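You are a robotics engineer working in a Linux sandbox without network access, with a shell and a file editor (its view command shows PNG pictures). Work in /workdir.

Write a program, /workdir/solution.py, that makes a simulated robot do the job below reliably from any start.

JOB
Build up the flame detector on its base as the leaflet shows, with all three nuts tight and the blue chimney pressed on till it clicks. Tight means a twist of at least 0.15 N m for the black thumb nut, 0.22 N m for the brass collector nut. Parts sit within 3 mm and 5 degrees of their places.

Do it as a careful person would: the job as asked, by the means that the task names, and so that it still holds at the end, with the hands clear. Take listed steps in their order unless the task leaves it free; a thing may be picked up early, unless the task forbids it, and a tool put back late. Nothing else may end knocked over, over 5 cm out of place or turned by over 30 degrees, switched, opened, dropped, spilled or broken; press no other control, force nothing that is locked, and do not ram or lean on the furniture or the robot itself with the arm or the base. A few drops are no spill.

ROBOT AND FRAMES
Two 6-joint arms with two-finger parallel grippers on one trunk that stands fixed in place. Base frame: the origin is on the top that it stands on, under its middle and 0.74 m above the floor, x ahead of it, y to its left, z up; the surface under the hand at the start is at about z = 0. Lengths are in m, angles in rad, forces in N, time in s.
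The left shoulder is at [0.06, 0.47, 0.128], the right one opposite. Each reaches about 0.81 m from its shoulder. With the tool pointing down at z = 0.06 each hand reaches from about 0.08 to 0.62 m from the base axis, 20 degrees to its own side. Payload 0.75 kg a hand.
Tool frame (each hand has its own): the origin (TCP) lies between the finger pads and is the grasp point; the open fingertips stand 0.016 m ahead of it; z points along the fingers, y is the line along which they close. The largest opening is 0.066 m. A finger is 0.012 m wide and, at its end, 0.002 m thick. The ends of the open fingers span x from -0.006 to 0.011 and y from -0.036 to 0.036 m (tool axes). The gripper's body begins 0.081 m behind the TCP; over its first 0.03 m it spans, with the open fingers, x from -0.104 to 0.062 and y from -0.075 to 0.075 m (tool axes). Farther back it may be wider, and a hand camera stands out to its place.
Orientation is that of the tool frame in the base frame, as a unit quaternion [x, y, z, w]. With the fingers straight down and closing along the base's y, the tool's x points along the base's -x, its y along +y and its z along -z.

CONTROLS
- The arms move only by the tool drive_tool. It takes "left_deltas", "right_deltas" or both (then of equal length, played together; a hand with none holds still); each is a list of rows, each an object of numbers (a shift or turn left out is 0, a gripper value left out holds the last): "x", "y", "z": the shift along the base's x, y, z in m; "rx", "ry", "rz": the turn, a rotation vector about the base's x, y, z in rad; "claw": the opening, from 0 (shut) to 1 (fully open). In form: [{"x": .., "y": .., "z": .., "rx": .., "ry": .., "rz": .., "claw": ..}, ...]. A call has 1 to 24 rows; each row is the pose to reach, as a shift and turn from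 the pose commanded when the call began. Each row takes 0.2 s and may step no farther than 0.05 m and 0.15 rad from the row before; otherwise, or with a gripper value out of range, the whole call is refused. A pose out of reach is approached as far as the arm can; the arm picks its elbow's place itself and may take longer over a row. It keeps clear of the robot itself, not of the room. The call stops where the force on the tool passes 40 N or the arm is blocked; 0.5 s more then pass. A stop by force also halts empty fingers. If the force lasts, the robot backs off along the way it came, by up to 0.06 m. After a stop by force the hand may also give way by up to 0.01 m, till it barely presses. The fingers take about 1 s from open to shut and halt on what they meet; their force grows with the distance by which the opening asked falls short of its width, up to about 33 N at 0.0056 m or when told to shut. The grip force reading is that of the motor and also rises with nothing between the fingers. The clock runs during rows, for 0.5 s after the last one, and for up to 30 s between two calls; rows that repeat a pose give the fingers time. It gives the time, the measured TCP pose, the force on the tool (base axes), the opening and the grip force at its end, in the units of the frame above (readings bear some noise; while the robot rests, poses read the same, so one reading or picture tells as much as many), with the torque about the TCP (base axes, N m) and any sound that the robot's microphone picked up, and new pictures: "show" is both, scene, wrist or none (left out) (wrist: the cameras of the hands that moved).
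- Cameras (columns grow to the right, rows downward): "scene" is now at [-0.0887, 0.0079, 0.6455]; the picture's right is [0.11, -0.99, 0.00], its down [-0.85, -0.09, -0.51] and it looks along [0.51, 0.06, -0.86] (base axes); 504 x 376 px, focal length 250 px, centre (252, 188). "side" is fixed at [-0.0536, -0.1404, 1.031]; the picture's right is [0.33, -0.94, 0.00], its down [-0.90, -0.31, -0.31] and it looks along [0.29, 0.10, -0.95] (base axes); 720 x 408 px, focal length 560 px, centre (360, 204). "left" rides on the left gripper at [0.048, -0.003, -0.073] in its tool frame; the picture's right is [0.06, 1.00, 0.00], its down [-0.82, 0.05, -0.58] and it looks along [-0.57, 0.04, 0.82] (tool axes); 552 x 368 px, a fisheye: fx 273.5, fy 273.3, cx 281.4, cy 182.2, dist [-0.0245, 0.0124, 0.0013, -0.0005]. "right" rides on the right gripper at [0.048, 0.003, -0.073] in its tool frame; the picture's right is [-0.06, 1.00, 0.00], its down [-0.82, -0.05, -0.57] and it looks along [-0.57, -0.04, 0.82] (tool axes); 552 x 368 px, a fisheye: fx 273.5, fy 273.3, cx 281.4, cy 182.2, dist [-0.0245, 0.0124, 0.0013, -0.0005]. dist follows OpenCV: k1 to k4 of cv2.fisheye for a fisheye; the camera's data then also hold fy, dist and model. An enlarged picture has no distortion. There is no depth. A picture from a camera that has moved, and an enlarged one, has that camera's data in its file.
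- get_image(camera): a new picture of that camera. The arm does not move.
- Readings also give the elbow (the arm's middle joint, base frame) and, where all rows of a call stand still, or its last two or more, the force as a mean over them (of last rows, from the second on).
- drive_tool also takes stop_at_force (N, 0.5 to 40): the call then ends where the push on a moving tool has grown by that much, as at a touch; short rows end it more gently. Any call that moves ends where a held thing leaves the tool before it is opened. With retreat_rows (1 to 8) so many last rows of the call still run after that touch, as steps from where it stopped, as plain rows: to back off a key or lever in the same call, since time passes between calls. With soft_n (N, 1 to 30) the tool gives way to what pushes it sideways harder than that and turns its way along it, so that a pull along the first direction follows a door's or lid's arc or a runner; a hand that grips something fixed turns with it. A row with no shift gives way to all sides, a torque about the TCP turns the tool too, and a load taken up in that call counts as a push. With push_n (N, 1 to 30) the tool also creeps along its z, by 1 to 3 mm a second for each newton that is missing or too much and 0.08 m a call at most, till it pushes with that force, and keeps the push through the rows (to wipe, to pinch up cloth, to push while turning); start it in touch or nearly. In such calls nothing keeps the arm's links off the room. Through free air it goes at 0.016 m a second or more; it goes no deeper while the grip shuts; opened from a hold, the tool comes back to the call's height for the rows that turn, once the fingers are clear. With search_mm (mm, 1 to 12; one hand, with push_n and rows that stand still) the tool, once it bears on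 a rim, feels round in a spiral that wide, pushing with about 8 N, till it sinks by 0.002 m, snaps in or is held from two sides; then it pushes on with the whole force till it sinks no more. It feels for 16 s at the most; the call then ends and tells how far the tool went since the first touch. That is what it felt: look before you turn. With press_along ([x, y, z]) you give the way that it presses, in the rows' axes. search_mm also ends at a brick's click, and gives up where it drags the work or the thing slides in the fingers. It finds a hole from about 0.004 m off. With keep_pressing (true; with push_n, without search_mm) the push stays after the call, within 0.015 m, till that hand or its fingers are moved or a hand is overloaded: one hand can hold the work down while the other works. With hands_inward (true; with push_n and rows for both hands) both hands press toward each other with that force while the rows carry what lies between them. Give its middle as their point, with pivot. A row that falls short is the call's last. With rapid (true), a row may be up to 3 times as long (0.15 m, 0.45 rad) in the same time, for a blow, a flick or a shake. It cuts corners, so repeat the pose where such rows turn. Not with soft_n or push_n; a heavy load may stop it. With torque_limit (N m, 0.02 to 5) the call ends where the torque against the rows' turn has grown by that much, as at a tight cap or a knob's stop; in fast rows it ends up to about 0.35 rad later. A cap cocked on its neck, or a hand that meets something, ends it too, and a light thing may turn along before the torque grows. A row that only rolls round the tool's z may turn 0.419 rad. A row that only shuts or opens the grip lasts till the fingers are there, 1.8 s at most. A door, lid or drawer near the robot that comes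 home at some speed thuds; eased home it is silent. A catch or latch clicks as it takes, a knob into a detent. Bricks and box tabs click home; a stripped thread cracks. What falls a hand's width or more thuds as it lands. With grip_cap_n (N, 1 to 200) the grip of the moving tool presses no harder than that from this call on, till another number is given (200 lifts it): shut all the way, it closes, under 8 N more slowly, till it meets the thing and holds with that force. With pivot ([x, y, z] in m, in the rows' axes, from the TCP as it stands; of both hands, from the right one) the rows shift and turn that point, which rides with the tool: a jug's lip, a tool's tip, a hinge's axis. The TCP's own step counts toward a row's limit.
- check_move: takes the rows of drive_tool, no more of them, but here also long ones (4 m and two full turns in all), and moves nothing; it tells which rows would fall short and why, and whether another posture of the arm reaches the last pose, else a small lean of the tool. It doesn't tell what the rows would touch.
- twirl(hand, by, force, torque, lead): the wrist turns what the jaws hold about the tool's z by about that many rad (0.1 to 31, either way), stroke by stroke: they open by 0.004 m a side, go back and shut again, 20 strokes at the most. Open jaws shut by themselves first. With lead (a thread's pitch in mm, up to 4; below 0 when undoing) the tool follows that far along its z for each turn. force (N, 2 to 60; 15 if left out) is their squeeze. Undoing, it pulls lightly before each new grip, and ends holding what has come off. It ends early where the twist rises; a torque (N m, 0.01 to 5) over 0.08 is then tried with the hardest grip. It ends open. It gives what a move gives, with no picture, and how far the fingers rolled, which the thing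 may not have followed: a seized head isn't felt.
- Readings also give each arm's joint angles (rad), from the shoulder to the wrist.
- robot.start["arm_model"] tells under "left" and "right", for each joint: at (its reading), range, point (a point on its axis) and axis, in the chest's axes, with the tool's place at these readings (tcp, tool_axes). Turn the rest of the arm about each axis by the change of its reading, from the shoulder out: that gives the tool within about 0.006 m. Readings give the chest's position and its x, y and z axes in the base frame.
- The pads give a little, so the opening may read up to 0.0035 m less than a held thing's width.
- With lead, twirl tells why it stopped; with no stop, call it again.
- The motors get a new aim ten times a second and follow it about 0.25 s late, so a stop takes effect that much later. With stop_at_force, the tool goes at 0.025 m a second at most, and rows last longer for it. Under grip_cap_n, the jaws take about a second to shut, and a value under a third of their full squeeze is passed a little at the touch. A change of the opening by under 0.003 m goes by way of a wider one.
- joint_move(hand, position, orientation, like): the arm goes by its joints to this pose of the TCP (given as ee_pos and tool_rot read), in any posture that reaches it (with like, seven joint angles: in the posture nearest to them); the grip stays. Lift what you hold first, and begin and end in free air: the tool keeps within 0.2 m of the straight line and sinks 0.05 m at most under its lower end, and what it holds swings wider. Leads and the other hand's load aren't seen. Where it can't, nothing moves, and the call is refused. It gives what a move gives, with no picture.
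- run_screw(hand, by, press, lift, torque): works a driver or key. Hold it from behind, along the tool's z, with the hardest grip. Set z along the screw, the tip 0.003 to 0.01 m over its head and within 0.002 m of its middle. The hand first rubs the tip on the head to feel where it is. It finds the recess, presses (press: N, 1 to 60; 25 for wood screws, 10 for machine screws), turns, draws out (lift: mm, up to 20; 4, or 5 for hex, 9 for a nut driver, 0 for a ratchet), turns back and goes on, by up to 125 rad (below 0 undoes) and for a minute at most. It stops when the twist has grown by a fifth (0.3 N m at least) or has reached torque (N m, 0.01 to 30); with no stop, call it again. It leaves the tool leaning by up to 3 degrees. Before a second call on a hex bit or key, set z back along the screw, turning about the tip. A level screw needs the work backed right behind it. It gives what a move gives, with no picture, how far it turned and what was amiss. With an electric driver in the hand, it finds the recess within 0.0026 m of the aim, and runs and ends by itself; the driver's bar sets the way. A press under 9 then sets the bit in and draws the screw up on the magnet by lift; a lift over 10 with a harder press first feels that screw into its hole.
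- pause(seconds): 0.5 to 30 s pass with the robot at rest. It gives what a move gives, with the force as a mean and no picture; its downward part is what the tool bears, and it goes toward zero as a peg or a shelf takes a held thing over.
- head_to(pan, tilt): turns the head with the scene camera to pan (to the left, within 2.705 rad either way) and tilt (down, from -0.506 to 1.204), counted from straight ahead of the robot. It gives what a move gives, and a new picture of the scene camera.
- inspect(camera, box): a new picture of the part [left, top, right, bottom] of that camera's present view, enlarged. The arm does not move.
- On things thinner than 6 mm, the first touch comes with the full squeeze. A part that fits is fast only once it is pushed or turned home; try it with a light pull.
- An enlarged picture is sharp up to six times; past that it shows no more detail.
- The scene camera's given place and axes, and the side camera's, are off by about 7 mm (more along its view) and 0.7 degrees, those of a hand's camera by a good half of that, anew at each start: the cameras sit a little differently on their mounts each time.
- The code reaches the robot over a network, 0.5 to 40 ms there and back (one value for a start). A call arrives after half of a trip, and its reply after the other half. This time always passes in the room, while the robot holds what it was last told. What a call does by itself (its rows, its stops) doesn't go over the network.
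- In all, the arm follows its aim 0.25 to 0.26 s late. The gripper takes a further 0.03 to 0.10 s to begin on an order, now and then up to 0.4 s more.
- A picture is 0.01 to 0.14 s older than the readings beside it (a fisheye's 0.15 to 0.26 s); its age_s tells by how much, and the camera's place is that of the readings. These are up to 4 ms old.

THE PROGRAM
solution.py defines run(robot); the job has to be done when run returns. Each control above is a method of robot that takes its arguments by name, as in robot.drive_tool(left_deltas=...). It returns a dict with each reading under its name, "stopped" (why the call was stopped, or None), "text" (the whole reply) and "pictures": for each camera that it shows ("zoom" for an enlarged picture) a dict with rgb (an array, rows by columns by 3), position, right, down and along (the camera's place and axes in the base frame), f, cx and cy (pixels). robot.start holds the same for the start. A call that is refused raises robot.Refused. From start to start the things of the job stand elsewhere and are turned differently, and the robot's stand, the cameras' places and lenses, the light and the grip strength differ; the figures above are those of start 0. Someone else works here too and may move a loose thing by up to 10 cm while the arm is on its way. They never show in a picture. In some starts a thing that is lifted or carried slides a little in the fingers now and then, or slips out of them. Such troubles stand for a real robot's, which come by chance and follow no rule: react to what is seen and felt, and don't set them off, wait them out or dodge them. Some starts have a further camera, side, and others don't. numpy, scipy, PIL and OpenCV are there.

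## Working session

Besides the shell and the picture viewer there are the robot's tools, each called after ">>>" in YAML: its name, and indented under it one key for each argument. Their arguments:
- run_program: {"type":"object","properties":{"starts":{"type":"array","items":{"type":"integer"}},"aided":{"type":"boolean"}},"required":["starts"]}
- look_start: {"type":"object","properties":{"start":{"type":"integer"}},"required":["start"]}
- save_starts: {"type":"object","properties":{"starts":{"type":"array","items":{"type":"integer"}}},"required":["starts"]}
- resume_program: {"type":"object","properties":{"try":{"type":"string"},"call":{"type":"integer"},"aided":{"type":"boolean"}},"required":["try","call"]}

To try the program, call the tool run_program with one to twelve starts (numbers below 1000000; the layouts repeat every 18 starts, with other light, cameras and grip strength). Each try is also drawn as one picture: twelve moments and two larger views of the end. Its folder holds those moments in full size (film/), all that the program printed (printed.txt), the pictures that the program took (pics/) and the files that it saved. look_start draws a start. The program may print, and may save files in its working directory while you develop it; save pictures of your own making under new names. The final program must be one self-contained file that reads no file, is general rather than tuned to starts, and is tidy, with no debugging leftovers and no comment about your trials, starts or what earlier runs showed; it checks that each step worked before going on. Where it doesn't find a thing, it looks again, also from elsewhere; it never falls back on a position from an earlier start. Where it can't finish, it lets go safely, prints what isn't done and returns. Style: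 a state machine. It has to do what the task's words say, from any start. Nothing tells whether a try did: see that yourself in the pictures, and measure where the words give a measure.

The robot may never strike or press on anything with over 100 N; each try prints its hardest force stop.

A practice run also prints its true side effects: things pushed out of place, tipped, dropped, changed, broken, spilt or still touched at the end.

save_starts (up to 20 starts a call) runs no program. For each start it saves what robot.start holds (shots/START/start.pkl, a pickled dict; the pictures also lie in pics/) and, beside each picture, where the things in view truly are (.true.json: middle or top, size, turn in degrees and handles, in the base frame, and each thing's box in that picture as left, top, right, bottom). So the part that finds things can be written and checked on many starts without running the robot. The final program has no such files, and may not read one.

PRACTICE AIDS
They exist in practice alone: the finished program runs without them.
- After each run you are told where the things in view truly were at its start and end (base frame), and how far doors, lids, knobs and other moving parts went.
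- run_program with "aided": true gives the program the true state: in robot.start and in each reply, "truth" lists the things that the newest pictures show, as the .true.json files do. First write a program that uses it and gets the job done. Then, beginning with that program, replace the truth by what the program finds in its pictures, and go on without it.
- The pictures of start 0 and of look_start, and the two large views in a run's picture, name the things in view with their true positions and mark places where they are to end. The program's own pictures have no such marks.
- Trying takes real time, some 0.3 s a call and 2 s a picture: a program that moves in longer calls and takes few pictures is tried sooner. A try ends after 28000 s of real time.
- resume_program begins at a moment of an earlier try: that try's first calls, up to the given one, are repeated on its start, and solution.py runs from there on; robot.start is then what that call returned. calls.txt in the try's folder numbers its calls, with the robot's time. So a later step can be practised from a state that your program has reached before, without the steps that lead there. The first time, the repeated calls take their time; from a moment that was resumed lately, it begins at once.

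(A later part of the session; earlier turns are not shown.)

```bash
cd /workdir && sed -n 1,330p src/g_job.py
```

```text
# ---------------------------------------------------------------------------
# The job as a state machine: each state is a method that gives the next one
# ---------------------------------------------------------------------------

SETBACKS_A_STEP = 14
TRIES_A_GRASP = 4
BASE_CORNERS = grid([-0.04, 0.04], [-0.07, 0.07], [0.03])
SEARCH_PLACES = grid([0.13, 0.33], [-0.11, 0.11, -0.33, 0.33], [0.0])
ABOUT_THERE = Belief(4 * MM, 1.5 * DEG)
GUIDING_FORCE = 8
CLICK_FORCE = 30
PAD_FRICTION = 0.55
SLIPPING_TWIST = 0.27
PITCH = 1 * MM


class Job:
    def __init__(self, robot):
        self.robot = robot
        self.arms = [Arm(robot, side) for side in ("left", "right")]
        self.arm, self.other = self.arms
        self.world = World(self.arms)
        self.planner = Planner(self.world, self.arms)
        self.scene = Scene(robot, self.world)
        self.link = np.zeros(3)     # the shift from the watching arm's frame to the working arm's
        self.base = None            # the base as the working arm last saw it
        self.thing = None           # the part in work
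        self.held = None            # its pose in the tool, while it is held
        self.tries = 0              # how often it has been brought over its place with this grasp
        self.fast = False           # whether it has been tightened or has clicked
        self.calibrated, self.base_from_head = False, None
        self.setbacks = [0] * (len(STEPS) + 1)

    @property
    def step(self):
        return STEPS[len(self.world.fitted)]

    def run(self):
        state = self.survey
        while state is not None:
            try:
                state = state()
            except (Setback, self.robot.Refused, ValueError) as trouble:
                print(f"Step {min(len(self.world.fitted) + 1, len(STEPS))}: {trouble}.")
                if state in (self.give_up, self.finish):
                    return
                state = self.again(self.recover)

    def again(self, state):
        """Counts a setback. Gives the state that is to make up for it, unless there have been too many."""
        self.setbacks[len(self.world.fitted)] += 1
        return state if self.setbacks[len(self.world.fitted)] <= SETBACKS_A_STEP else self.give_up

    # ----- States

    def survey(self):
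        """The head's camera looks over the table; if it does not find the base, the hands' cameras look for it."""
        world, scene = self.world, self.scene
        self.park()
        scene.photograph()
        base = self.base_from_head = scene.find_base(scene.view)
        for arm in self.arms:
            if base is None:
                self.go(arm, pose([0.22, 0.2 * arm.shoulder[1], 0.24], DOWN))
                base = scene.find_base(arm.look(grid([0.08, 0.38], [-0.15, 0.15], [0]), 0), [arm.hand()])
                self.park()
        if base is None:
            raise Setback("the base is not to be seen")
        if not self.calibrated or length(gap(base, world.base)[:3]) > 8 * MM or abs(gap(base, world.base)[5]) > 4 * DEG:
            world.base = base
        scene.study(PLAIN_FIRST if self.calibrated else ())
        return self.calibrate if not self.calibrated else self.choose if self.held is None else self.carry

    def calibrate(self):
        """Each hand camera sees the base from several sides, which gives the offsets of the joints."""
        sightings, rough = [], self.world.base
        for arm in self.arms:
            found_fingers = False
            for turn, lean, distance in ((0, 0.4, 0.11), (0.9, 0.1, 0.08), (0, 0, 0.08), (-0.9, 0.1, 0.08)):
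                self.go_and_look([arm], apply(self.world.base, 0.04 * Z), distance, turn, lean, 45 * MM)
                found_fingers = found_fingers or arm.find_fingers()
                view, T = arm.look(apply(self.world.base, BASE_CORNERS), 0.012), self.world.base
                guesses = [U @ pose(R=about_z(a)) for U in nearer_and_farther(view, T) for a in (-0.06, 0, 0.06)]
                found = locate(view, BASE, guesses, 0.035, Belief(0.02, 0.1), [arm.hand()], keep=4)
                if found.support > 0.45:
                    sightings.append((arm, arm.q, inv(found.T) @ arm.tool))
                    self.solve_offsets(sightings, rough)
            if sum(seen[0] is arm for seen in sightings) < 2:
                raise Setback(f"the {arm.side} hand's camera does not find the base")
        self.scene.correct(np.eye(4) if self.base_from_head is None else self.world.base @ inv(self.base_from_head))
        self.scene.study(PLAIN_FIRST)
        self.calibrated = True
        return self.choose

    def choose(self):
        """Chooses a part for the step and has a hand camera find just how it lies."""
        plans = [(*self.planner.plan(self.step, thing), thing)
                 for thing in self.world.loose if thing.kind is self.step.kind]
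        if not plans:
            return self.search
        _, grasp, self.thing = min(plans, key=lambda plan: plan[0])
        distance = 0.04 + min(self.thing.kind.radius, 0.035)
        for turn in (0.0, 1.2):
            self.go_and_look([grasp.arm] if grasp else self.arms, self.thing.middle, distance, turn)
            if self.examine(rough=True):
                return self.pick
        print(f"The {self.thing.kind.name} is not where it was seen.")
        self.scene.doubted.append(self.thing)
        return self.again(self.survey)

    def search(self):
        """The hands' cameras look for the step's part: in its place, caught on the assembly, then all over the table."""
        kind, middle = self.step.kind, apply(self.world.base, 0.05 * Z)
        self.go_and_look(self.arms, apply(self.world.base @ self.step.seat, kind.middle), 0.07, 0.0, watched=True)
        if self.observe_placed() is not None:
            return self.check
        for point, arms, caught in [(middle, [arm], True) for arm in (self.arm, self.other)] \
                + [(place, self.arms, False) for place in SEARCH_PLACES]:
            if self.planner.viewpoint(arms, point, 0.1)[1] is not None:
                self.go_and_look(arms, point, 0.1, 0.0)
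                view = self.arm.look(point + grid([-0.11, 0.11], [-0.11, 0.11], [0]), 0)
                self.scene.find_parts(view, [kind], [self.arm.hand()], caught)
            if any(thing.kind is kind for thing in self.world.loose):
                return self.choose
        print(f"No {kind.name} is to be seen.")
        self.scene.doubted = []
        return self.again(self.survey)

    def pick(self):
        thing, kind = self.thing, self.thing.kind
        for _ in range(3):
            grasp, planned = self.planner.plan(self.step, thing)[1], thing.T
            if grasp is None:
                raise Setback(f"no hand can get at the {kind.name}")
            arm = grasp.arm
            self.employ(arm, thing.middle, watched=False)
            self.go(arm, grasp.tool(thing.T, grasp.rise + 10 * MM), grasp.opening)
            if not self.examine(rough=False):
                raise Setback(f"the {kind.name} is no longer where it was")
            if length(gap(planned, thing.T)[:3]) < 11 * MM and length(gap(planned, thing.T)[3:]) < 12 * DEG:
                break
        else:
            raise Setback(f"it is not clear how the {kind.name} lies")
        arm.settle(grasp.tool(thing.T, grasp.rise), 0.9 * MM, 4)
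        goal = grasp.tool(thing.T)
        to_ground = apply(goal, FINGERTIP * Z)[2] - self.world.ground(apply(goal, [0, grasp.opening / 2, 0]))
        for _ in range(2):
            to_go = gap(arm.tool, goal)[:3] @ -grasp.up
            if to_go > 2 * MM:
                arm.push(-grasp.up * (to_go + (4 * MM if to_ground < 2 * MM else 0)), 7)
        if gap(arm.tool, goal)[:3] @ -grasp.up > 4 * MM:
            raise Setback(f"the fingers met something on their way to the {kind.name}")
        held = squeezed(kind, inv(arm.tool) @ thing.T)
        arm.grip(0)
        if not self.holding():
            raise Setback(f"the fingers missed the {kind.name}")
        self.held, self.tries, self.fast, self.scene.doubted = held, 0, False, []
        self.world.loose.remove(thing)
        self.lift()
        return self.carry

    def carry(self):
        """Sees how the part sits in the fingers."""
        arm, kind = self.arm, self.thing.kind
        T = arm.tool @ self.held
        found = self.find_held(arm.look(apply(T, kind.points), 7 * MM), T)
        if found.support > SEEN:
            self.held = inv(arm.tool) @ found.T
        return self.hover

    def hover(self):
        """Brings the part over its place, if it can be fitted as it is held."""
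        arm, step, held = self.arm, self.step, self.held
        seating = self.planner.seating(arm, step, held)[1]
        self.tries += 1
        if seating is None or self.tries > TRIES_A_GRASP:
            return self.set_down
        self.employ(arm, seating[:3, 3], watched=True)
        self.base = self.world.base
        self.go(arm, fitting(step.kind, self.target(step.clear + 14 * MM), held, seating))
        self.observe_held()
        return self.insert if angle(held[:3, 2], self.held[:3, 2]) < 5 * DEG else self.hover

    def insert(self):
        """Lines the part up with its mate, lowers it and lets it go if it has entered."""
        arm, step, kind = self.arm, self.step, self.step.kind

        def line_up(within, tries):
            goal = fitting(kind, self.target(step.entry + 3.5 * MM), self.held, arm.tool)
            arm.settle(goal, within, tries, step.clear - step.entry, self.held[:3, 3])
        line_up(1.5 * MM, 4)
        held = self.held
        self.observe_held()
        if angle(held[:3, 2], self.held[:3, 2]) > 5 * DEG:
            self.lift()
            return self.hover
        line_up(0.55 * MM, 8)
        arm.clicked = False
        for _ in range(3):
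            before = self.seated(arm.tool @ self.held)[2, 3]
            stopped = arm.push(-self.base[:3, 2] * (before - step.let_go + 1.5 * MM), GUIDING_FORCE)["stopped"]
            after = self.seated(arm.tool @ self.held)[2, 3]
            if not stopped or after < step.let_go + 1.5 * MM or before - after < 1.5 * MM:
                break
        self.observe_held()
        T = self.seated(arm.tool @ self.held)
        depth, aside = step.entry - T[2, 3], self.aside(T)
        if not (depth > 2.5 * MM and aside < 2.2 * MM or depth > 0 and aside < 1.1 * MM):
            self.lift()
            return self.hover
        if step.clicks:
            return self.press
        self.let_go(arm.tool @ self.held)
        return self.check

    def set_down(self):
        """Puts the held part on a free place of the table, to take it up afresh."""
        arm, thing = self.arm, self.thing
        goal = self.planner.resting(arm, self.step, thing, self.held, self.planner.spots(thing), {})[1]
        self.lay(self.planner.parting(arm, thing, self.held) if goal is None else goal)
        return self.again(self.choose)

    def check(self):
        """Sees how the part sits on the assembly."""
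        step, kind, world = self.step, self.step.kind, self.world
        place, found = apply(world.base @ step.seat, kind.middle), None
        self.employ(self.arm, place, watched=True)
        if length((self.arm.tool[:3, 3] - place)[:2]) < 0.04:
            found = self.observe_placed()
        if found is None:
            self.go_and_look([self.arm], place, 0.07, 0.8, watched=True)
            found = self.observe_placed()
        if found is None:
            print(f"The {kind.name} is not in its place.")
            self.fast = False
            return self.again(self.survey)
        T, to_fasten = self.seated(found), step.twist or step.clicks
        high, tilt, centred = T[2, 3] - step.seat[2, 3], angle(T[:3, 2], Z), self.aside(T) < 2.5 * MM
        if centred and high < 1.8 * MM and tilt < 3.8 * DEG and (self.fast or not to_fasten):
            world.fitted.append(Thing(kind, self.in_place(T)))
            print(f"Step {len(world.fitted)} is done: the {kind.name} is in its place.")
            self.fast = False
            return self.choose if len(world.fitted) < len(STEPS) else self.finish
        self.thing, self.fast = Thing(kind, found, caught=True), False
        if to_fasten and centred and tilt < 10 * DEG and T[2, 3] < step.entry:
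            return self.again(self.screw if step.twist else self.press)
        print(f"The {kind.name} does not sit right.")
        world.loose.append(self.thing)
        return self.again(self.pick)

    def screw(self):
        """Turns a nut down stroke by stroke with a gentle grip, and tightens it once it bears: the twist then rises,
        or the fingers begin to roll off the nut."""
        step, kind = self.step, self.step.kind
        lowest, height, span = self.straddle()
        arm, wide, soft = self.arm, kind.width + 7 * MM, SLIPPING_TWIST / (PAD_FRICTION * kind.width)
        pieces, lead, rolled = int(np.ceil(span / 1.25)), PITCH * span / (2 * np.pi), span
        idle = np.mean([arm.roll([(wide, span / 2)]) for _ in range(2)])
        for _ in range(int((step.let_go - step.seat[2, 3] + 3 * PITCH) / lead)):
            height = max(lowest[2], height - lead)
            above = arm.tool[2, 3] - height
            sink = 0.4 * np.clip(above - np.clip(above, -1.5 * MM, 1.5 * MM), -3 * MM, 3 * MM)
            strokes, rolled = [(wide, -rolled), (0, span / pieces - rolled)], 0.0
            for _ in range(pieces):
                twist = arm.roll(strokes, soft, sink) - idle
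                strokes, sink, rolled = [(0, span / pieces)], 0.0, rolled + span / pieces
                if twist > 0.5 * step.twist or self.off_centre(lowest) > 5 * MM or not self.holding():
                    arm.roll([(wide, -rolled), (0, -rolled)])
                    rolled = self.tighten(min(span, 1.2), idle, lowest)
                    break
            if self.fast:
                break
        self.let_go(self.thing.T)
        return self.check

    def press(self):
        """Presses the part down until it clicks, or with twice the force that a click takes."""
        if self.held is None:
            self.straddle()
            self.arm.grip(0)
            self.arm.clicked = False
        else:
            self.thing.T = self.arm.tool @ self.held
        arm = self.arm
        for _ in range(8):
            if arm.clicked or arm.force[2] > CLICK_FORCE:
                break
            arm.push(-5 * MM * Z, CLICK_FORCE)
        self.fast = arm.clicked or arm.force[2] > CLICK_FORCE
        arm.drive([np.r_[0.3 * MM * max(0.0, arm.force[2]) * Z, 0, 0, 0]] * 2)
        self.let_go(self.thing.T)
        return self.check

    def recover(self):
        """Gets the hand clear. Now and then it also makes sure that the part before is still in its place."""
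        arm, world = self.arm, self.world
        if self.held is not None and self.holding():
            self.lift()
            return self.survey
        self.held = None
        arm.grip(arm.opening + 8 * MM)
        arm.rise(0.04)
        if world.fitted and self.setbacks[len(world.fitted)] % 5 == 0:
            world.fitted.pop()
            self.fast = True
            return self.check
        near_seat = self.calibrated and length((world.base @ self.step.seat - arm.tool)[:2, 3]) < 0.03
        return self.check if near_seat else self.survey

    def finish(self):
        self.park()
        print("The flame detector is built up.")

    def give_up(self):
        print("Not done:", ", ".join(step.kind.name for step in STEPS[len(self.world.fitted):]))
        if self.held is not None and self.holding():
            self.lift()
            self.lay(self.planner.parting(self.arm, self.thing, self.held))
        else:
            self.held = None
            self.arm.grip(self.arm.opening + 8 * MM)
            self.arm.rise(0.05)
        self.park()

    # ----- Moving

    def go(self, arm, goal, opening=None):
        """Takes a hand over to the goal; a hand that holds a part keeps its grip."""
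```

```bash
cd /workdir && sed -n 331,610p src/g_job.py
```

```text
        laden = arm is self.arm and self.held is not None
        load = apply(self.held, self.thing.kind.points) if laden else np.zeros((0, 3))
        near = length(gap(arm.tool, goal)[:2]) < 0.015 and length(gap(arm.tool, goal)[3:]) < 0.2
        via = () if near else self.planner.route(arm, goal, opening or arm.opening, load)
        arm.approach(goal, via, opening=None if laden else opening)

    def go_and_look(self, arms, point, distance, turn, lean=0.0, opening=FULL_OPENING, watched=False):
        found = self.planner.viewpoint(arms, point, distance, turn, lean)[1]
        if found is None:
            raise Setback("no hand can get a view of that place")
        self.employ(found[0], point, watched)
        self.go(*found, opening)

    def withdraw(self, arm, goal):
        if length(gap(arm.tool, goal)[:3]) > 0.03:
            self.go(arm, goal, FULL_OPENING)

    def parking(self, arm):
        return pose([0.25, np.sign(arm.shoulder[1]) * 0.45, 0.22], DOWN)

    def park(self):
        for arm in self.arms:
            self.withdraw(arm, self.parking(arm))

    def employ(self, arm, point, watched):
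        """Makes this the working arm. The other watches the assembly from its own side, or keeps out of the way."""
        if arm is not self.arm:
            self.arm, self.other, self.link = arm, self.arm, -self.link
        base, there = self.world.base[:3, 3], self.other.tool[:3, 3]
        towards = self.other.outward(base)
        post = pose([*(base - 0.28 * level(towards))[:2], 0.16], about_z(towards) @ about_y(-0.4) @ DOWN)
        if watched:
            self.withdraw(self.other, post)
        elif length((there - point)[:2]) < 0.27 or length((there - base)[:2]) < 0.25:
            self.withdraw(self.other, post if length((post[:3, 3] - point)[:2]) > 0.27 else self.parking(self.other))

    def holding(self):
        return self.arm.squeeze > 4 and abs(self.arm.opening + 1.5 * MM - self.thing.kind.width) < 3.5 * MM

    def lift(self):
        """Lifts the held part off the table, or clear of the assembly."""
        points = apply(self.arm.tool @ self.held, self.thing.kind.points)
        at_assembly = BASE.distance(apply(inv(self.world.base), points * [1, 1, 0] + 0.01 * Z)).min() < 0
        clear = self.step.clear + BASE_FEET + 12 * MM - points[:, 2].min()
        self.arm.rise(max(0.01, clear) if at_assembly else 0.025)

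    def lay(self, goal):
        """Lowers the held part onto the table with the tool at this pose, and lets it go."""
        arm, thing = self.arm, self.thing
        self.employ(arm, goal[:3, 3], watched=False)
        self.go(arm, shifted(goal, 15 * MM * Z))
        for _ in range(2):
            if arm.tool[2, 3] > goal[2, 3] + 2 * MM:
                arm.push(-Z * (arm.tool[2, 3] - goal[2, 3] + 4 * MM), 5)
        thing.T, thing.caught = arm.tool @ self.held, False
        self.world.loose.append(thing)
        self.let_go(thing.T)

    def let_go(self, T):
        """Opens the fingers and lifts them clear of the part at this pose."""
        arm, kind = self.arm, self.thing.kind
        self.held = None
        arm.grip(kind.width + 8 * MM)
        grasp = Grasp(arm, Thing(kind, T), inv(arm.tool) @ T, arm.opening)
        arm.rise(grasp.rise + 14 * MM, grasp.up)
        arm.approach(shifted(arm.tool, 10 * MM * Z), opening=FULL_OPENING)

    def straddle(self):
        """Brings open fingers down round the part that has been set on the assembly, from straight above.
        Gives the hand's place for the part on its seat, its height for the part as it is now, and the angle through
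        which it can roll."""
        step, kind = self.step, self.step.kind
        arm, T, span = self.planner.turning(step)
        rise = self.thing.points[:, 2].max() - apply(self.world.base @ T, FINGERTIP * Z)[2] + 4 * MM
        self.employ(arm, self.world.base[:3, 3], watched=True)
        self.go(arm, shifted(self.world.base @ T, (rise + 10 * MM) * Z), kind.width + 9 * MM)
        found = self.observe_placed()
        if found is None:
            raise Setback(f"the {kind.name} is no longer on the assembly")
        self.thing.T = found
        offset = apply(self.seated(found), kind.waist) - apply(step.seat, kind.waist)
        lowest = self.base @ shifted(T, offset * [1, 1, 0])
        arm.pin_command()
        arm.settle(shifted(lowest, rise * Z), 0.6 * MM, 6)
        height = lowest[2, 3] + max(0.0, offset[2] - 2 * MM)
        if arm.push(-Z * (arm.tool[2, 3] - height - 2 * MM), 8)["stopped"] or arm.tool[2, 3] > height + 6 * MM:
            raise Setback(f"the fingers do not get down round the {kind.name}")
        return lowest[:3, 3], height, span

    def off_centre(self, place):
        return length((self.arm.tool[:3, 3] - place)[:2])

    def tighten(self, span, idle, place):
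        """Turns on by small steps with the hardest grip until the twist is well over what is asked, or is over it time
        and again while the pads slip. Gives up on a nut that turns freely after all. Gives the angle rolled."""
        asked, rolled, twists = self.step.twist, 0.0, [0.0]
        if not self.holding():
            raise Setback(f"the {self.thing.kind.name} is no longer between the fingers")
        while rolled < span - 0.1 and not self.fast and self.off_centre(place) < 6 * MM \
                and (len(twists) < 5 or max(twists[-3:]) > 0.4 * asked):
            turn = np.clip((1.6 * asked - twists[-1]) / 2.5, 0.03, 0.1)
            twists.append(self.arm.roll([(0, turn)]) - idle)
            rolled += turn
            self.fast = twists[-1] > 1.5 * asked or len(twists) > 10 and sorted(twists)[-4] > 1.2 * asked
        return rolled

    # ----- Seeing

    def solve_offsets(self, sightings, rough):
        """Fits the joints' offsets of both arms, and the base's place, to the hands' sightings of the base."""
        def base_at(values):
            return pose(rough[:3, 3] + [*values[12:14], 0], about_z(values[14]) @ rough[:3, :3])

        def errors(values):
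            offsets = dict(zip(self.arms, values[:12].reshape(2, 6)))
            misses = [gap(arm.forward(q + offsets[arm]), base_at(values) @ tool) / np.repeat([2 * MM, 0.6 * DEG], 3)
                      for arm, q, tool in sightings]
            return np.concatenate([*misses, values / np.repeat([3 * DEG, 9 * MM, 1.2 * DEG], [12, 2, 1])])
        values = least_squares(errors, np.zeros(15), loss="soft_l1", f_scale=2).x
        self.arms[0].offsets, self.arms[1].offsets = values[:12].reshape(2, 6)
        self.world.base = base_at(values)

    def examine(self, rough):
        """The working hand's camera finds the loose part in work near where it is thought to be."""
        arm, thing, kind = self.arm, self.thing, self.thing.kind
        screens = [arm.hand(), (self.world.assembly(), self.world.base)]
        if rough:
            around = thing.points if kind.keyed else thing.middle + grid(*[[-0.5, 0.5]] * 3) * kind.radius
            view, belief = arm.look(around, 16 * MM), Belief(6 * MM, 10 * DEG, point=kind.middle)
            found = locate(view, kind.body, kind.spins(thing.T) + kind.ways_to_lie(thing.middle, 12), 16 * MM, belief,
                           screens, 1, 10, lambda T: T if thing.caught else self.world.rested(kind, T, view.eye))
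            for _ in range(2):
                guesses = [U for T in kind.rocked(found.T) for U in nearer_and_farther(view, T)]
                found = best([found, locate(view, kind.body, guesses, 8 * MM, belief, screens, 1, 6)])
        else:
            view = arm.look(thing.points, 6 * MM)
            found = locate(view, kind.body, kind.spins(thing.T), 6 * MM,
                           Belief(2 * MM, [2 * DEG, 2 * DEG, 4 * DEG], point=kind.middle), screens, 2, 4)
        seen = shows(view, kind, found, arm.hand())
        if seen:
            thing.T = kind.upright(found.T)
        return seen

    def find_held(self, view, T):
        """The held part in the working hand's view; it may have slid or swung between the pads."""
        arm, kind = self.arm, self.thing.kind
        belief = self.held_belief()
        found = locate(view, kind.body, [T], 4 * MM, belief, [arm.hand()])
        if found.support < 0.45:
            waist = pose(apply(T, kind.waist), arm.tool[:3, :3])
            swung = [waist @ pose(R=about_y(a)) @ inv(waist) @ T for a in np.arange(-40, 41, 10) * DEG]
            guesses = [U for T in swung for U in nearer_and_farther(view, T, (0.96, 1, 1.04))]
            farther = locate(view, kind.body, guesses, 8 * MM, belief, [arm.hand()], 1, 8)
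            found = farther if farther.support > found.support + 0.08 else found
        return found

    def held_belief(self):
        return Belief(np.array([2, 0.6, 2]) * MM, np.array([1.5, 3, 2]) * DEG, self.arm.tool[:3, :3],
                      self.thing.kind.waist)

    def take_views(self, focus):
        """Each hand's pictures of the whole assembly and of the focus points, in the working arm's frame."""
        shots = [np.vstack([apply(self.world.base, BASE_CORNERS), focus])] + [focus] * (not self.step.kind.keyed)
        own = [self.arm.look(points, 6 * MM) for points in shots]
        watching = [self.other.look(points - self.link, 9 * MM) for points in shots]
        return own, [view.placed(shifted(view.T, self.link)) for view in watching]

    def find_assembly(self, view, screens, guesses, turns):
        """The assembly near one of these poses; failing that, farther off and turned by these angles (degrees)."""
        body = self.world.assembly()
        found = best([fit([view], body, T, ABOUT_THERE, screens) for T in guesses]
                     + [locate(view, body, guesses, 8 * MM, ABOUT_THERE, screens, 1)])
        if found.support < 0.45:
            guesses = [guesses[0] @ pose(R=about_z(turn * DEG)) for turn in turns]
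            found = best([found, locate(view, body, guesses, 0.025, ABOUT_THERE, screens, 2)])
        return found

    def align(self, own, watching, poses):
        """Finds the assembly, behind the step's part at these poses, in both hands' views. Gives the watching views
        with their camera moved so that the two agree."""
        screens = [self.arm.hand()] + [(self.step.kind.body, T) for T in poses]
        known, any_turn = self.world.base, range(-15, 16, 3)
        watched = self.find_assembly(watching[0], screens, [known], any_turn)
        if watched.support < SEEN:
            watching, mine = [], self.find_assembly(own[0], screens, [known], any_turn)
        else:
            guesses = [T for T in (watched.T, known) if length(gap(T, watched.T)[3:]) < 3.5 * DEG]
            mine = self.find_assembly(own[0], screens, guesses, (0, -2, 2))
        if mine.support < SEEN or watching and length(gap(mine.T, watched.T)[3:]) > 6 * DEG:
            raise Setback("the hand's camera does not find the assembly")
        self.base = mine.T
        if watching:
            self.link = np.clip(self.link + gap(watched.T, mine.T)[:3], -12 * MM, 12 * MM)
        return [view.placed(mine.T @ inv(watched.T) @ view.T) for view in watching]

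    def refine(self, own, watching, T, belief, shifts=(np.zeros(3),)):
        """Fits the assembly and the step's part in all views at once, starting with the base shifted in these ways."""
        bodies, fits = (self.world.assembly(), self.step.kind.body), []
        for number, shift in enumerate(shifts):
            base, moved = shifted(self.base, shift), [view.placed(shifted(view.T, shift)) for view in watching]
            found = fit_pair(own, moved, bodies, [base, T, base], [ABOUT_THERE, belief, ABOUT_THERE], [self.arm.hand()],
                             (10, 6, 4, 3, 2, 2))
            fits.append((found[2].support + 0.02 * (number == 0), found))
        base, part, _ = max(fits, key=lambda pair: pair[0])[1]
        self.base, self.world.base = base.T, levelled(base.T, BASE_FEET)
        return part

    def observe_held(self):
        """Both cameras see the held part over the assembly. A wide part hides much of it from the hand's own camera,
        so the watching camera also has a say in where the base is."""
        arm, step, kind = self.arm, self.step, self.step.kind
        if not self.holding():
            raise Setback("the part slipped out of the fingers")
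        T, belief = arm.tool @ self.held, self.held_belief()
        own, watching = self.take_views(np.vstack([apply(T, kind.points), self.target(step.entry - 4 * MM)[:3, 3]]))
        found = self.find_held(own[-1], T)
        T = found.T if found.support > SEEN else T
        watching = self.align(own, watching, [T])
        screens = [arm.hand(), (self.world.assembly(), self.base)]
        if not kind.keyed:
            ray = unit(T[:3, 3] - own[0].eye)
            T = best(fit(own[-1:] + watching[-1:], kind.body, shifted(T, ray * along), belief, screens, (6, 4, 3, 2), T)
                     for along in np.array([0, -1.5, 1.5, -3, 3]) * MM).T
        shifts = [(T - seen)[:3, 3] for view in watching[-1:] for _, seen in slide(view, kind.body, T, 12 * MM, screens)]
        shifts = [np.zeros(3)] + [shift for shift in shifts if length(shift) > MM]
        found = self.refine(own, watching, T, belief, shifts)
        if found.support < LIKELY:
            raise Setback(f"the {kind.name} is not to be seen in the fingers")
        self.held = inv(arm.tool) @ found.T

    def observe_placed(self):
        """Both cameras look for the step's part at its seat or above it. Gives its pose, if it is there."""
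        step, kind = self.step, self.step.kind
        ends = [self.world.base @ step.raised(z) for z in (step.seat[2, 3], min(step.entry, step.let_go + 6 * MM))]
        own, watching = self.take_views(np.vstack([apply(T, kind.points) for T in ends]))
        watching = self.align(own, watching, ends)
        close, screens = own[-1:] + watching[-1:], [self.arm.hand(), (self.world.assembly(), self.base)]
        belief = Belief(np.array([1.5, 1.5, 2]) * MM, np.array([3, 3, 5]) * DEG, point=kind.middle)
        guesses = [self.target(z) for z in np.arange(step.seat[2, 3], step.entry + 2 * MM, 3 * MM)]
        guesses = guesses if kind.keyed else [U for T in guesses for U in kind.spins(T)]
        hits = [(score + sum(more for view in watching[-1:] for more, _ in slide(view, kind.body, U, MM, screens)), U, T)
                for T in guesses for score, U in slide(own[-1], kind.body, T, 2.5 * MM, screens)]
        hits.sort(key=lambda hit: -hit[0])
        found = best([Fit(guesses[0])] + [fit(close, kind.body, start, belief, screens, (16, 10, 6, 4, 3, 2), T)
                                          for _, U, T in hits[:3] for start in (U, T)])
        if found.support > LIKELY:
            found = self.refine(own, watching, found.T, belief)
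        there = found.support > (SURE if kind.keyed else 1.2 * SEEN) and shows(own[-1], kind, found, self.arm.hand())
        return found.T if there else None

    def target(self, z):
        """The pose of the step's part at this height over its mate."""
        step = self.step
        aside = self.world.fitted[step.mate].T[:3, 3] * [1, 1, 0] if step.mate is not None else 0
        return self.base @ shifted(step.raised(z), aside)

    def seated(self, T):
        return inv(self.base) @ T

    def aside(self, T):
        """How far a part, posed on the base, is from the line down to its seat; a wide part, at its farther end."""
        ends = grid([0], [-0.048, 0.048] if self.step.kind.keyed else [0], [0])
        return np.linalg.norm((apply(T, ends) - apply(self.seated(self.target(0)), ends))[:, :2], axis=1).max()

    def in_place(self, T):
        """The likeliest pose on the base of a fitted part that was seen at this one: the fits leave it little play."""
        seat = self.seated(self.target(self.step.seat[2, 3]))
        shift, turn = np.clip(0.6 * (T - seat)[:3, 3] * [1, 1, 0], -0.5 * MM, 0.5 * MM), heading(T[:3, 0])
        return pose(seat[:3, 3] + shift * (not self.step.twist), about_z(0.6 * turn if self.step.kind.keyed else turn))


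def run(robot):
    Job(robot).run()
```

```bash
cd /workdir && cat dev/hooks.py dev/record.py dev/ed.py dev/t_sc.py dev/sum.sh dev/tr.sh; ls runs | tail -40
```

```text
# ---- dev only: trace ----
import traceback as _tb, pickle as _pickle, time as _time
np.set_printoptions(precision=1,suppress=True,linewidth=250)
_trace=open('trace.txt','w'); _job=[None]; _last={}; _states=[]
def _n(): return len(_job[0].robot.log)-1
def _say(*a): print(_n(),*a,file=_trace,flush=True)
def _draw(view,items,screens=()):
    im=view.rgb[:,:,::-1].copy()
    for k,(body,T) in enumerate(items):
        _,px,n=outline(view,body,T,[*screens,*items[:k],*items[k+1:]],step=5)
        if len(px)==0: continue
        off,cl=nearest_edges(view,px,n,2)
        for p,o,c in zip(px,off,cl): cv2.circle(im,(int(p[0]*16),int(p[1]*16)),12,(0,255,0) if c>0.4 and abs(o)<1 else (0,0,255),-1,cv2.LINE_AA,4)
    return im
def _save(name,ims): cv2.imwrite('%04d_%s.jpg'%(_n(),name),np.hstack([cv2.resize(i,(440,440),interpolation=cv2.INTER_AREA) for i in ims]),[1,85])
def _true(j,name,near):
    for n,kw,r in j.robot.log[::-1]:
        T=[t for t in r.get('truth') or [] if t['name']==name]
        if T:
            t=min(T,key=lambda t:length(np.array(t['centre'])-near)); return np.array(t['centre']),t['yaw'],t['tilt']
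        if n=='drive_tool': return None
def _tr(j,near=None):
    t=_true(j,j.step.kind.name,j.arm.tool[:3,3] if near is None else near); b=_true(j,'detector base',0)
    if t is None or b is None: return ''
    B=pose([*b[0][:2],0.004],about_z((b[1]+90)*DEG))
    return 'TRUE %s yaw %d tilt %d base %s %d'%(apply(inv(B),t[0])/MM-j.step.kind.middle[2]/MM*Z,t[1]-b[1],t[2],b[0][:2]/MM,b[1])
def _wrap(cls,name,after,before=None):
    f=getattr(cls,name)
    def g(self,*a,**k):
        pre=None
        try: pre=before(self,*a,**k) if before else None
        except Exception: _say('HOOK',_tb.format_exc()[-300:])
        try: r=f(self,*a,**k)
        except (ValueError,IndexError,TypeError,AttributeError,KeyError): _say('EXC',name,_tb.format_exc()[-700:]); raise
        try: after(self,r,pre,*a,**k)
        except Exception: _say('HOOK',_tb.format_exc()[-300:])
        return r
    g.__name__=name; setattr(cls,name,g)
def _pp(T): return 'p %s tilt %.1f yaw %.1f'%(T[:3,3]/MM,angle(T[:3,2],Z)/DEG,heading(T[:3,0])/DEG)
def _t(j): return [r['t'] for n,k,r in j.robot.log if 't' in r][-1]
def _dump(j,what):
    th=lambda t:None if t is None else (t.kind.name,t.T.copy(),t.caught)
    _states.append(dict(i=_n(),what=what,side=j.arm.side,link=j.link,base=j.base,wbase=j.world.base,held=j.held,thing=th(j.thing),fitted=[th(t) for t in j.world.fitted],loose=[th(t) for t in j.world.loose],
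        boards=[(b is HOUSING_BOARD,T) for b,T in j.world.boards],backdrop=(j.world.backdrop.ys,j.world.backdrop.xs),corr=j.scene.correction,fast=j.fast,tries=j.tries,setbacks=list(j.setbacks),
        arms=[{k:v for k,v in a.__dict__.items() if k not in('robot','lens')} for a in j.arms]))
_wrap(Job,'__init__',lambda j,r,p,robot:_job.__setitem__(0,j))
for _s in('survey','calibrate','choose','search','pick','carry','hover','insert','set_down','check','screw','press','recover','finish','give_up'):
    _wrap(Job,_s,lambda *a:None,lambda j,_s=_s:(_say('==',_s.upper(),len(j.world.fitted),j.arm.side,'t',_t(j)),_dump(j,_s)))
_wrap(Job,'solve_offsets',lambda j,r,p,s,b:len(s) in(4,8) and _say('offsets',j.arms[0].offsets/DEG,j.arms[1].offsets/DEG,'base',j.world.base[:2,3]/MM,round(heading(j.world.base[:3,0])/DEG,1)))
_locate=locate
def locate(view,body,guesses,radius,belief,screens=(),*a,**k):
    f=_locate(view,body,guesses,radius,belief,screens,*a,**k); _last['loc']=(view,body,f,screens); return f
_fit_pair=fit_pair
def fit_pair(own,watching,bodies,poses,*a):
    r=_fit_pair(own,watching,bodies,poses,*a)
    if 'pair' not in _last or r[2].support>_last['pair'][3][2].support+0.02: _last['pair']=(own,[v.placed(r[2].T@inv(poses[2])@v.T) for v in watching],bodies,r)
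    return r
def _parts(sc,r,p,view,kinds,screens=(),caught=False):
    w=sc.world; j=_job[0]; im=view.rgb[:,:,::-1].copy(); s=''
    for b,T in w.robot+w.fixtures()+[(t.kind.body,t.T) for t in w.loose]:
        for q in outline(view,b,T,step=3)[1]: cv2.circle(im,(int(q[0]),int(q[1])),1,(0,255,0),-1)
    cv2.imwrite('%04d_scene.jpg'%_n(),im,[1,80])
    for t in w.loose:
        if t.kind in kinds:
            tt=_true(j,t.kind.name,t.middle); s+=' %s %s %.0f'%(t.kind.name.split()[-1][:4],((t.middle-(tt[0] if tt else 0))/MM).round().astype(int),angle(t.T[:3,2],Z)/DEG)+('/%d'%tt[2] if tt else '?')
    _say('parts',s,'MISSING' if any(w.missing(k) for k in kinds) else '',[k.name for k in kinds if w.missing(k)])
_wrap(Scene,'find_parts',_parts)
def _examined(j,r,T,rough):
    v,b,f,sc=_last['loc']; _save('exam',[_draw(v,[(b,f.T)],sc)]); m=apply(f.T,j.thing.kind.middle); t=_true(j,j.thing.kind.name,m)
    _say('exam',j.thing.kind.name,r,'%.2f'%f.support,'mid',m/MM,'tilt %.0f'%(angle(f.T[:3,2],Z)/DEG),'moved',(m-apply(T,j.thing.kind.middle))/MM,*(('err',(m-t[0])/MM,'tilt',t[2]) if t else ()))
_wrap(Job,'examine',_examined,lambda j,rough:(_dump(j,'examine%d'%rough),j.thing.T)[1])
def _planned(p,r,t0,step,thing):
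    g=r[1]
    _say('plan %.1f'%r[0],*((g.arm.side,'lean %.0f'%(angle(g.held[:3,2],-Z)/DEG),'tool',g.tool(thing.T)[:3,2].round(2).tolist(),'open %.0f'%(g.opening/MM)) if g else ()),'cpu %.1f'%(_time.process_time()-t0))
_wrap(Planner,'plan',_planned,lambda *a:_time.process_time())
def _held(j): return 'held %s axis %s'%(apply(j.held,j.thing.kind.waist)/MM,j.held[:2,2]/DEG)
def _carried(j,r,h):
    v,b,f,sc=_last['loc']; _save('held',[_draw(v,[(b,j.arm.tool@j.held)],sc)]); _say('in hand %.2f'%f.support,_held(j),'change',gap(h,j.held)[:3]/MM,gap(h,j.held)[3:]/DEG,'w %.1f'%(j.arm.opening/MM))
_wrap(Job,'carry',_carried,lambda j:j.held)
def _viewed(j,r,p,f): _last.update(views=r,sup=[]); _last.pop('pair',None)
_wrap(Job,'take_views',_viewed)
_wrap(Job,'find_assembly',lambda j,r,p,*a:_last['sup'].append(round(float(r.support),2)))
def _shot(j,name):
    if 'pair' in _last:
        own,watching,bodies,r=_last['pair']; _last['sup'].append(tuple(round(float(f.support),2) for f in r[:2]))
        _save(name,[_draw(v,[(bodies[0],r[0].T),(bodies[1],r[1].T)],[j.arm.hand()]) for v in own+watching])
    else: _save(name,[v.rgb[:,:,::-1] for v in sum(_last['views'],[])])
_wrap(Job,'refine',lambda j,r,p,*a:_shot(j,'obs' if j.held is not None else 'placed'))
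def _observed(j,r,h):
    T=j.arm.tool@j.held; _say('obs',_last['sup'],_pp(j.seated(T)),'change',gap(h,j.held)[:3]/MM,gap(h,j.held)[3:]/DEG,_tr(j))
_wrap(Job,'observe_held',_observed,lambda j:(_dump(j,'observe_held'),j.held)[1])
def _placed(j,r,p):
    if 'pair' not in _last: _shot(j,'placed')
    _say('placed',_last['sup'],'NONE' if r is None else _pp(j.seated(r)),_tr(j,j.target(j.step.seat[2,3])[:3,3]))
_wrap(Job,'observe_placed',_placed,lambda j:_dump(j,'observe_placed'))
def _settled(a,r,n,goal,within,tries,straight=0,point=np.zeros(3)):
    _say('  settle calls',_n()-n,'miss',(apply(goal,point)-apply(a.tool,point))/MM,gap(a.tool,goal)[3:]/DEG)
_wrap(Arm,'settle',_settled,lambda *a,**k:_n())
def _extra(r): return [l[:90] for l in r['text'].split('\n') if l.strip() and not l.startswith(('left_','right_','chest','head','t:','left joints','right joints','stops so'))]
_wrap(Arm,'push',lambda a,r,T,shift,force:_say('  push',shift/MM,'went',gap(T,a.tool)[:3]/MM,'F',a.force,'w %.1f'%(a.opening/MM),_extra(r),_tr(_job[0])),lambda a,*x:a.tool)
_wrap(Arm,'rise',lambda a,r,T,h,way=Z:_say('  rise %.0f'%(h/MM),'went',gap(T,a.tool)[:3]/MM,'w %.1f'%(a.opening/MM),_extra(a.robot.log[-1][2])),lambda a,*x:a.tool)
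def _rolled(a,r,p,strokes,force=200,sink=0):
    j=_job[0]; _say('  roll',[(round(o/MM),round(float(t),2)) for o,t in strokes],'M %.2f'%r,'w %.1f'%(a.opening/MM),'tcp',j.seated(a.tool)[:3,3]/MM,'F',a.force,'g %.0f'%a.squeeze,_extra(a.robot.log[-1][2]),_tr(j))
_wrap(Arm,'roll',_rolled)
_wrap(Job,'tighten',lambda j,r,p,span,idle,place:_say('  tighten rolled %.2f'%r,'fast',j.fast,'idle %.2f'%idle))
_print=print
def print(*a,**k):
    if 'file' not in k and _job[0] is not None: _print(_n(),'##',*a,file=_trace,flush=True)
    if 'file' in k or 'is done' not in str(a[0]): _print(*a,**k)


# ---- dev only: log all calls ----
import pickle as _pickle, time as _time
_LIMIT=6000
class _Late(Exception): pass
class _Recorder:
    def __init__(s,robot):
        s.t0=_time.time(); s._r=robot; s.start=robot.start; s.Refused=robot.Refused; s.log=[]; s._rec('start',{},robot.start)
    def _rec(s,name,kw,r):
        d={k:v for k,v in r.items() if k!='pictures'}
        d['pictures']={c:{a:b for a,b in p.items() if a!='rgb'} for c,p in r.get('pictures',{}).items()}
        s.log.append((name,kw,d))
    def __getattr__(s,name):
        def call(**kw):
            try: r=getattr(s._r,name)(**kw)
            except s.Refused as e:
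                s.log.append((name,kw,{'refused':str(e),'pictures':{}})); print('  #%d REFUSED'%(len(s.log)-1),name,e); raise
            s._rec(name,kw,r)
            if _time.time()-s.t0>_LIMIT: raise _Late()
            if r.get('stopped') and 'stop_at_force' not in kw: _say('STOPPED',name,r['stopped'])
            return r
        return call
_run=run
def run(robot):
    rec=_Recorder(robot); t0=_time.time()
    try: _run(rec)
    except _Late: print('DEV TIME LIMIT')
    finally:
        _pickle.dump(rec.log,open('log.pkl','wb')); _pickle.dump(_states,open('states.pkl','wb')); print('calls',len(rec.log),'wall',round(_time.time()-t0),'cpu',round(_time.process_time()))
def sub(f,old,new,n=1):
    p='/workdir/src/'+f; s=open(p).read(); assert s.count(old)>=1,('missing',f,old[:60]); assert n!=1 or s.count(old)==1,('many',f,old[:60]); open(p,'w').write(s.replace(old,new))
def between(f,a,b,new):
    p='/workdir/src/'+f; s=open(p).read(); i=s.index(a); j=s.index(b,i); open(p,'w').write(s[:i]+new+s[j:])
"""t_sc.py run[:call] ... : replays the head camera's survey"""
exec(open('/workdir/dev/h.py').read())
import os
_c=candidates; cand={}; ims=[]
def candidates(view,world,kind,un,bh,*a):
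    r=_c(view,world,kind,un,bh,*a); cand.setdefault(kind,[]).extend(r); cand.setdefault('un',[]).append(un&~bh); return r
def scene_of(arg):
    run,*sel=arg.split(':'); R=Rp(run); call=int(sel[0]) if sel else 0
    st=[s for s in R.states if s['what'] in('choose','carry') and s['i']>=call][0]; j=R.job(st)
    i=[i for i,l in enumerate(R.LOG) if l[0]=='head_to' and i<=st['i']][-1]; P=[R.reply(i)['pictures']['scene']]; truth=list(R.LOG[i][2].get('truth') or []); i+=1
    while R.LOG[i][0]=='inspect' and R.LOG[i][1]['camera']=='scene':
        P.append(R.reply(i)['pictures']['zoom']); truth+=[t for t in R.LOG[i][2].get('truth') or [] if t not in truth]; i+=1
    j.scene.pictures=P; j.scene.redraw(); return j,truth
if __name__=='__main__':
  for arg in sys.argv[1:]:
    j,truth=scene_of(arg); w=j.world; cand.clear(); t0=time.process_time(); j.scene.study(PLAIN_FIRST); v=j.scene.view; s=''
    for kind in PLAIN_FIRST:
        tr=[np.array(x['centre']) for x in truth if x['name']==kind.name]
        ok=lambda T:any(length(apply(T,kind.middle)-c)<0.022 for c in tr)
        good=sorted([f.support for f in cand.get(kind,[]) if ok(f.T)],reverse=True)[:sum(st.kind is kind for st in STEPS)]; bad=max([f.support for f in cand.get(kind,[]) if not ok(f.T)],default=0)
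        s+=' %s%s%s %s/%02d'%(kind.name.split()[-1][:3],'-MISS' if w.missing(kind) else '','-FALSE' if any(t.kind is kind and not ok(t.T) for t in w.loose) else '',','.join('%02d'%(100*g) for g in good),100*bad)
    print(arg[:3],arg[9:],s,'cpu %.0f'%(time.process_time()-t0),flush=True)
    im=v.rgb[:,:,::-1].copy(); un=cand['un'][int(os.environ.get('UN',0))]; im[un]=im[un]*0.4+np.array((255,0,255))*0.6
    for b,T in w.robot+[(t.kind.body,t.T) for t in w.loose]:
        for p in outline(v,b,T,step=3)[1]: cv2.circle(im,(int(p[0]),int(p[1])),1,(0,255,0),-1)
    ims.append(cv2.resize(im,None,fx=0.65,fy=0.65,interpolation=cv2.INTER_AREA))
  if len(ims)%2: ims.append(ims[0]*0)
  cv2.imwrite('/tmp/m.png',np.vstack([np.hstack(ims[i:i+2]) for i in range(0,min(4,len(ims)),2)]))
#!/bin/bash
# sum.sh run : one line of states with call numbers
for r in "$@"; do echo -n "$r: "; awk '/== /{printf "%s%s ", substr($3,1,3) ($3=="CHOOSE"?"-"$4:""), "@"$1} /##/&&!/is done/{printf "[!] "}' /workdir/runs/$r/trace.txt | sed 's/CAR@[0-9]* //g; s/HOV@[0-9]*/H/g; s/INS@[0-9]*/I/g; s/CHE@[0-9]*/C/g; s/PIC@[0-9]*/P/g; s/CHO-/| /g'; echo; done
#!/bin/bash
# tr.sh run from to [grep -v pattern]
awk -v a=$2 -v b=$3 '$1+0>=a && $1+0<=b' /workdir/runs/$1/trace.txt | sed 's/  */ /g; s/\[ /[/g; s/ \]/]/g; s/ base \[[^]]*\] -*[0-9]*//; s/stopped in row \([0-9]*\) ([a-z]* hand): the force on the tool changed[^]]*/stop\1/; s/ \[\]//; s/-0\.\([] ]\)/0\1/g; s/\.\([] ]\)/\1/g' | grep -Ev "${4:-^$}" | cut -c1-${W:-190}
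006_start3
006_start5
006_start9
007_start14
007_start9
008_start14
009_start0
009_start1
009_start21
009_start3
010_start11
010_start3
011_start0
011_start1
011_start12
011_start13
011_start3
011_start5
012_start3
013_start0
013_start1
013_start12
013_start13
013_start3
013_start4
013_start6
013_start7
014_start20
014_start23
014_start24
014_start25
014_start26
014_start27
014_start28
014_start29
014_start32
014_start33
014_start34
014_start35
015_start16
```

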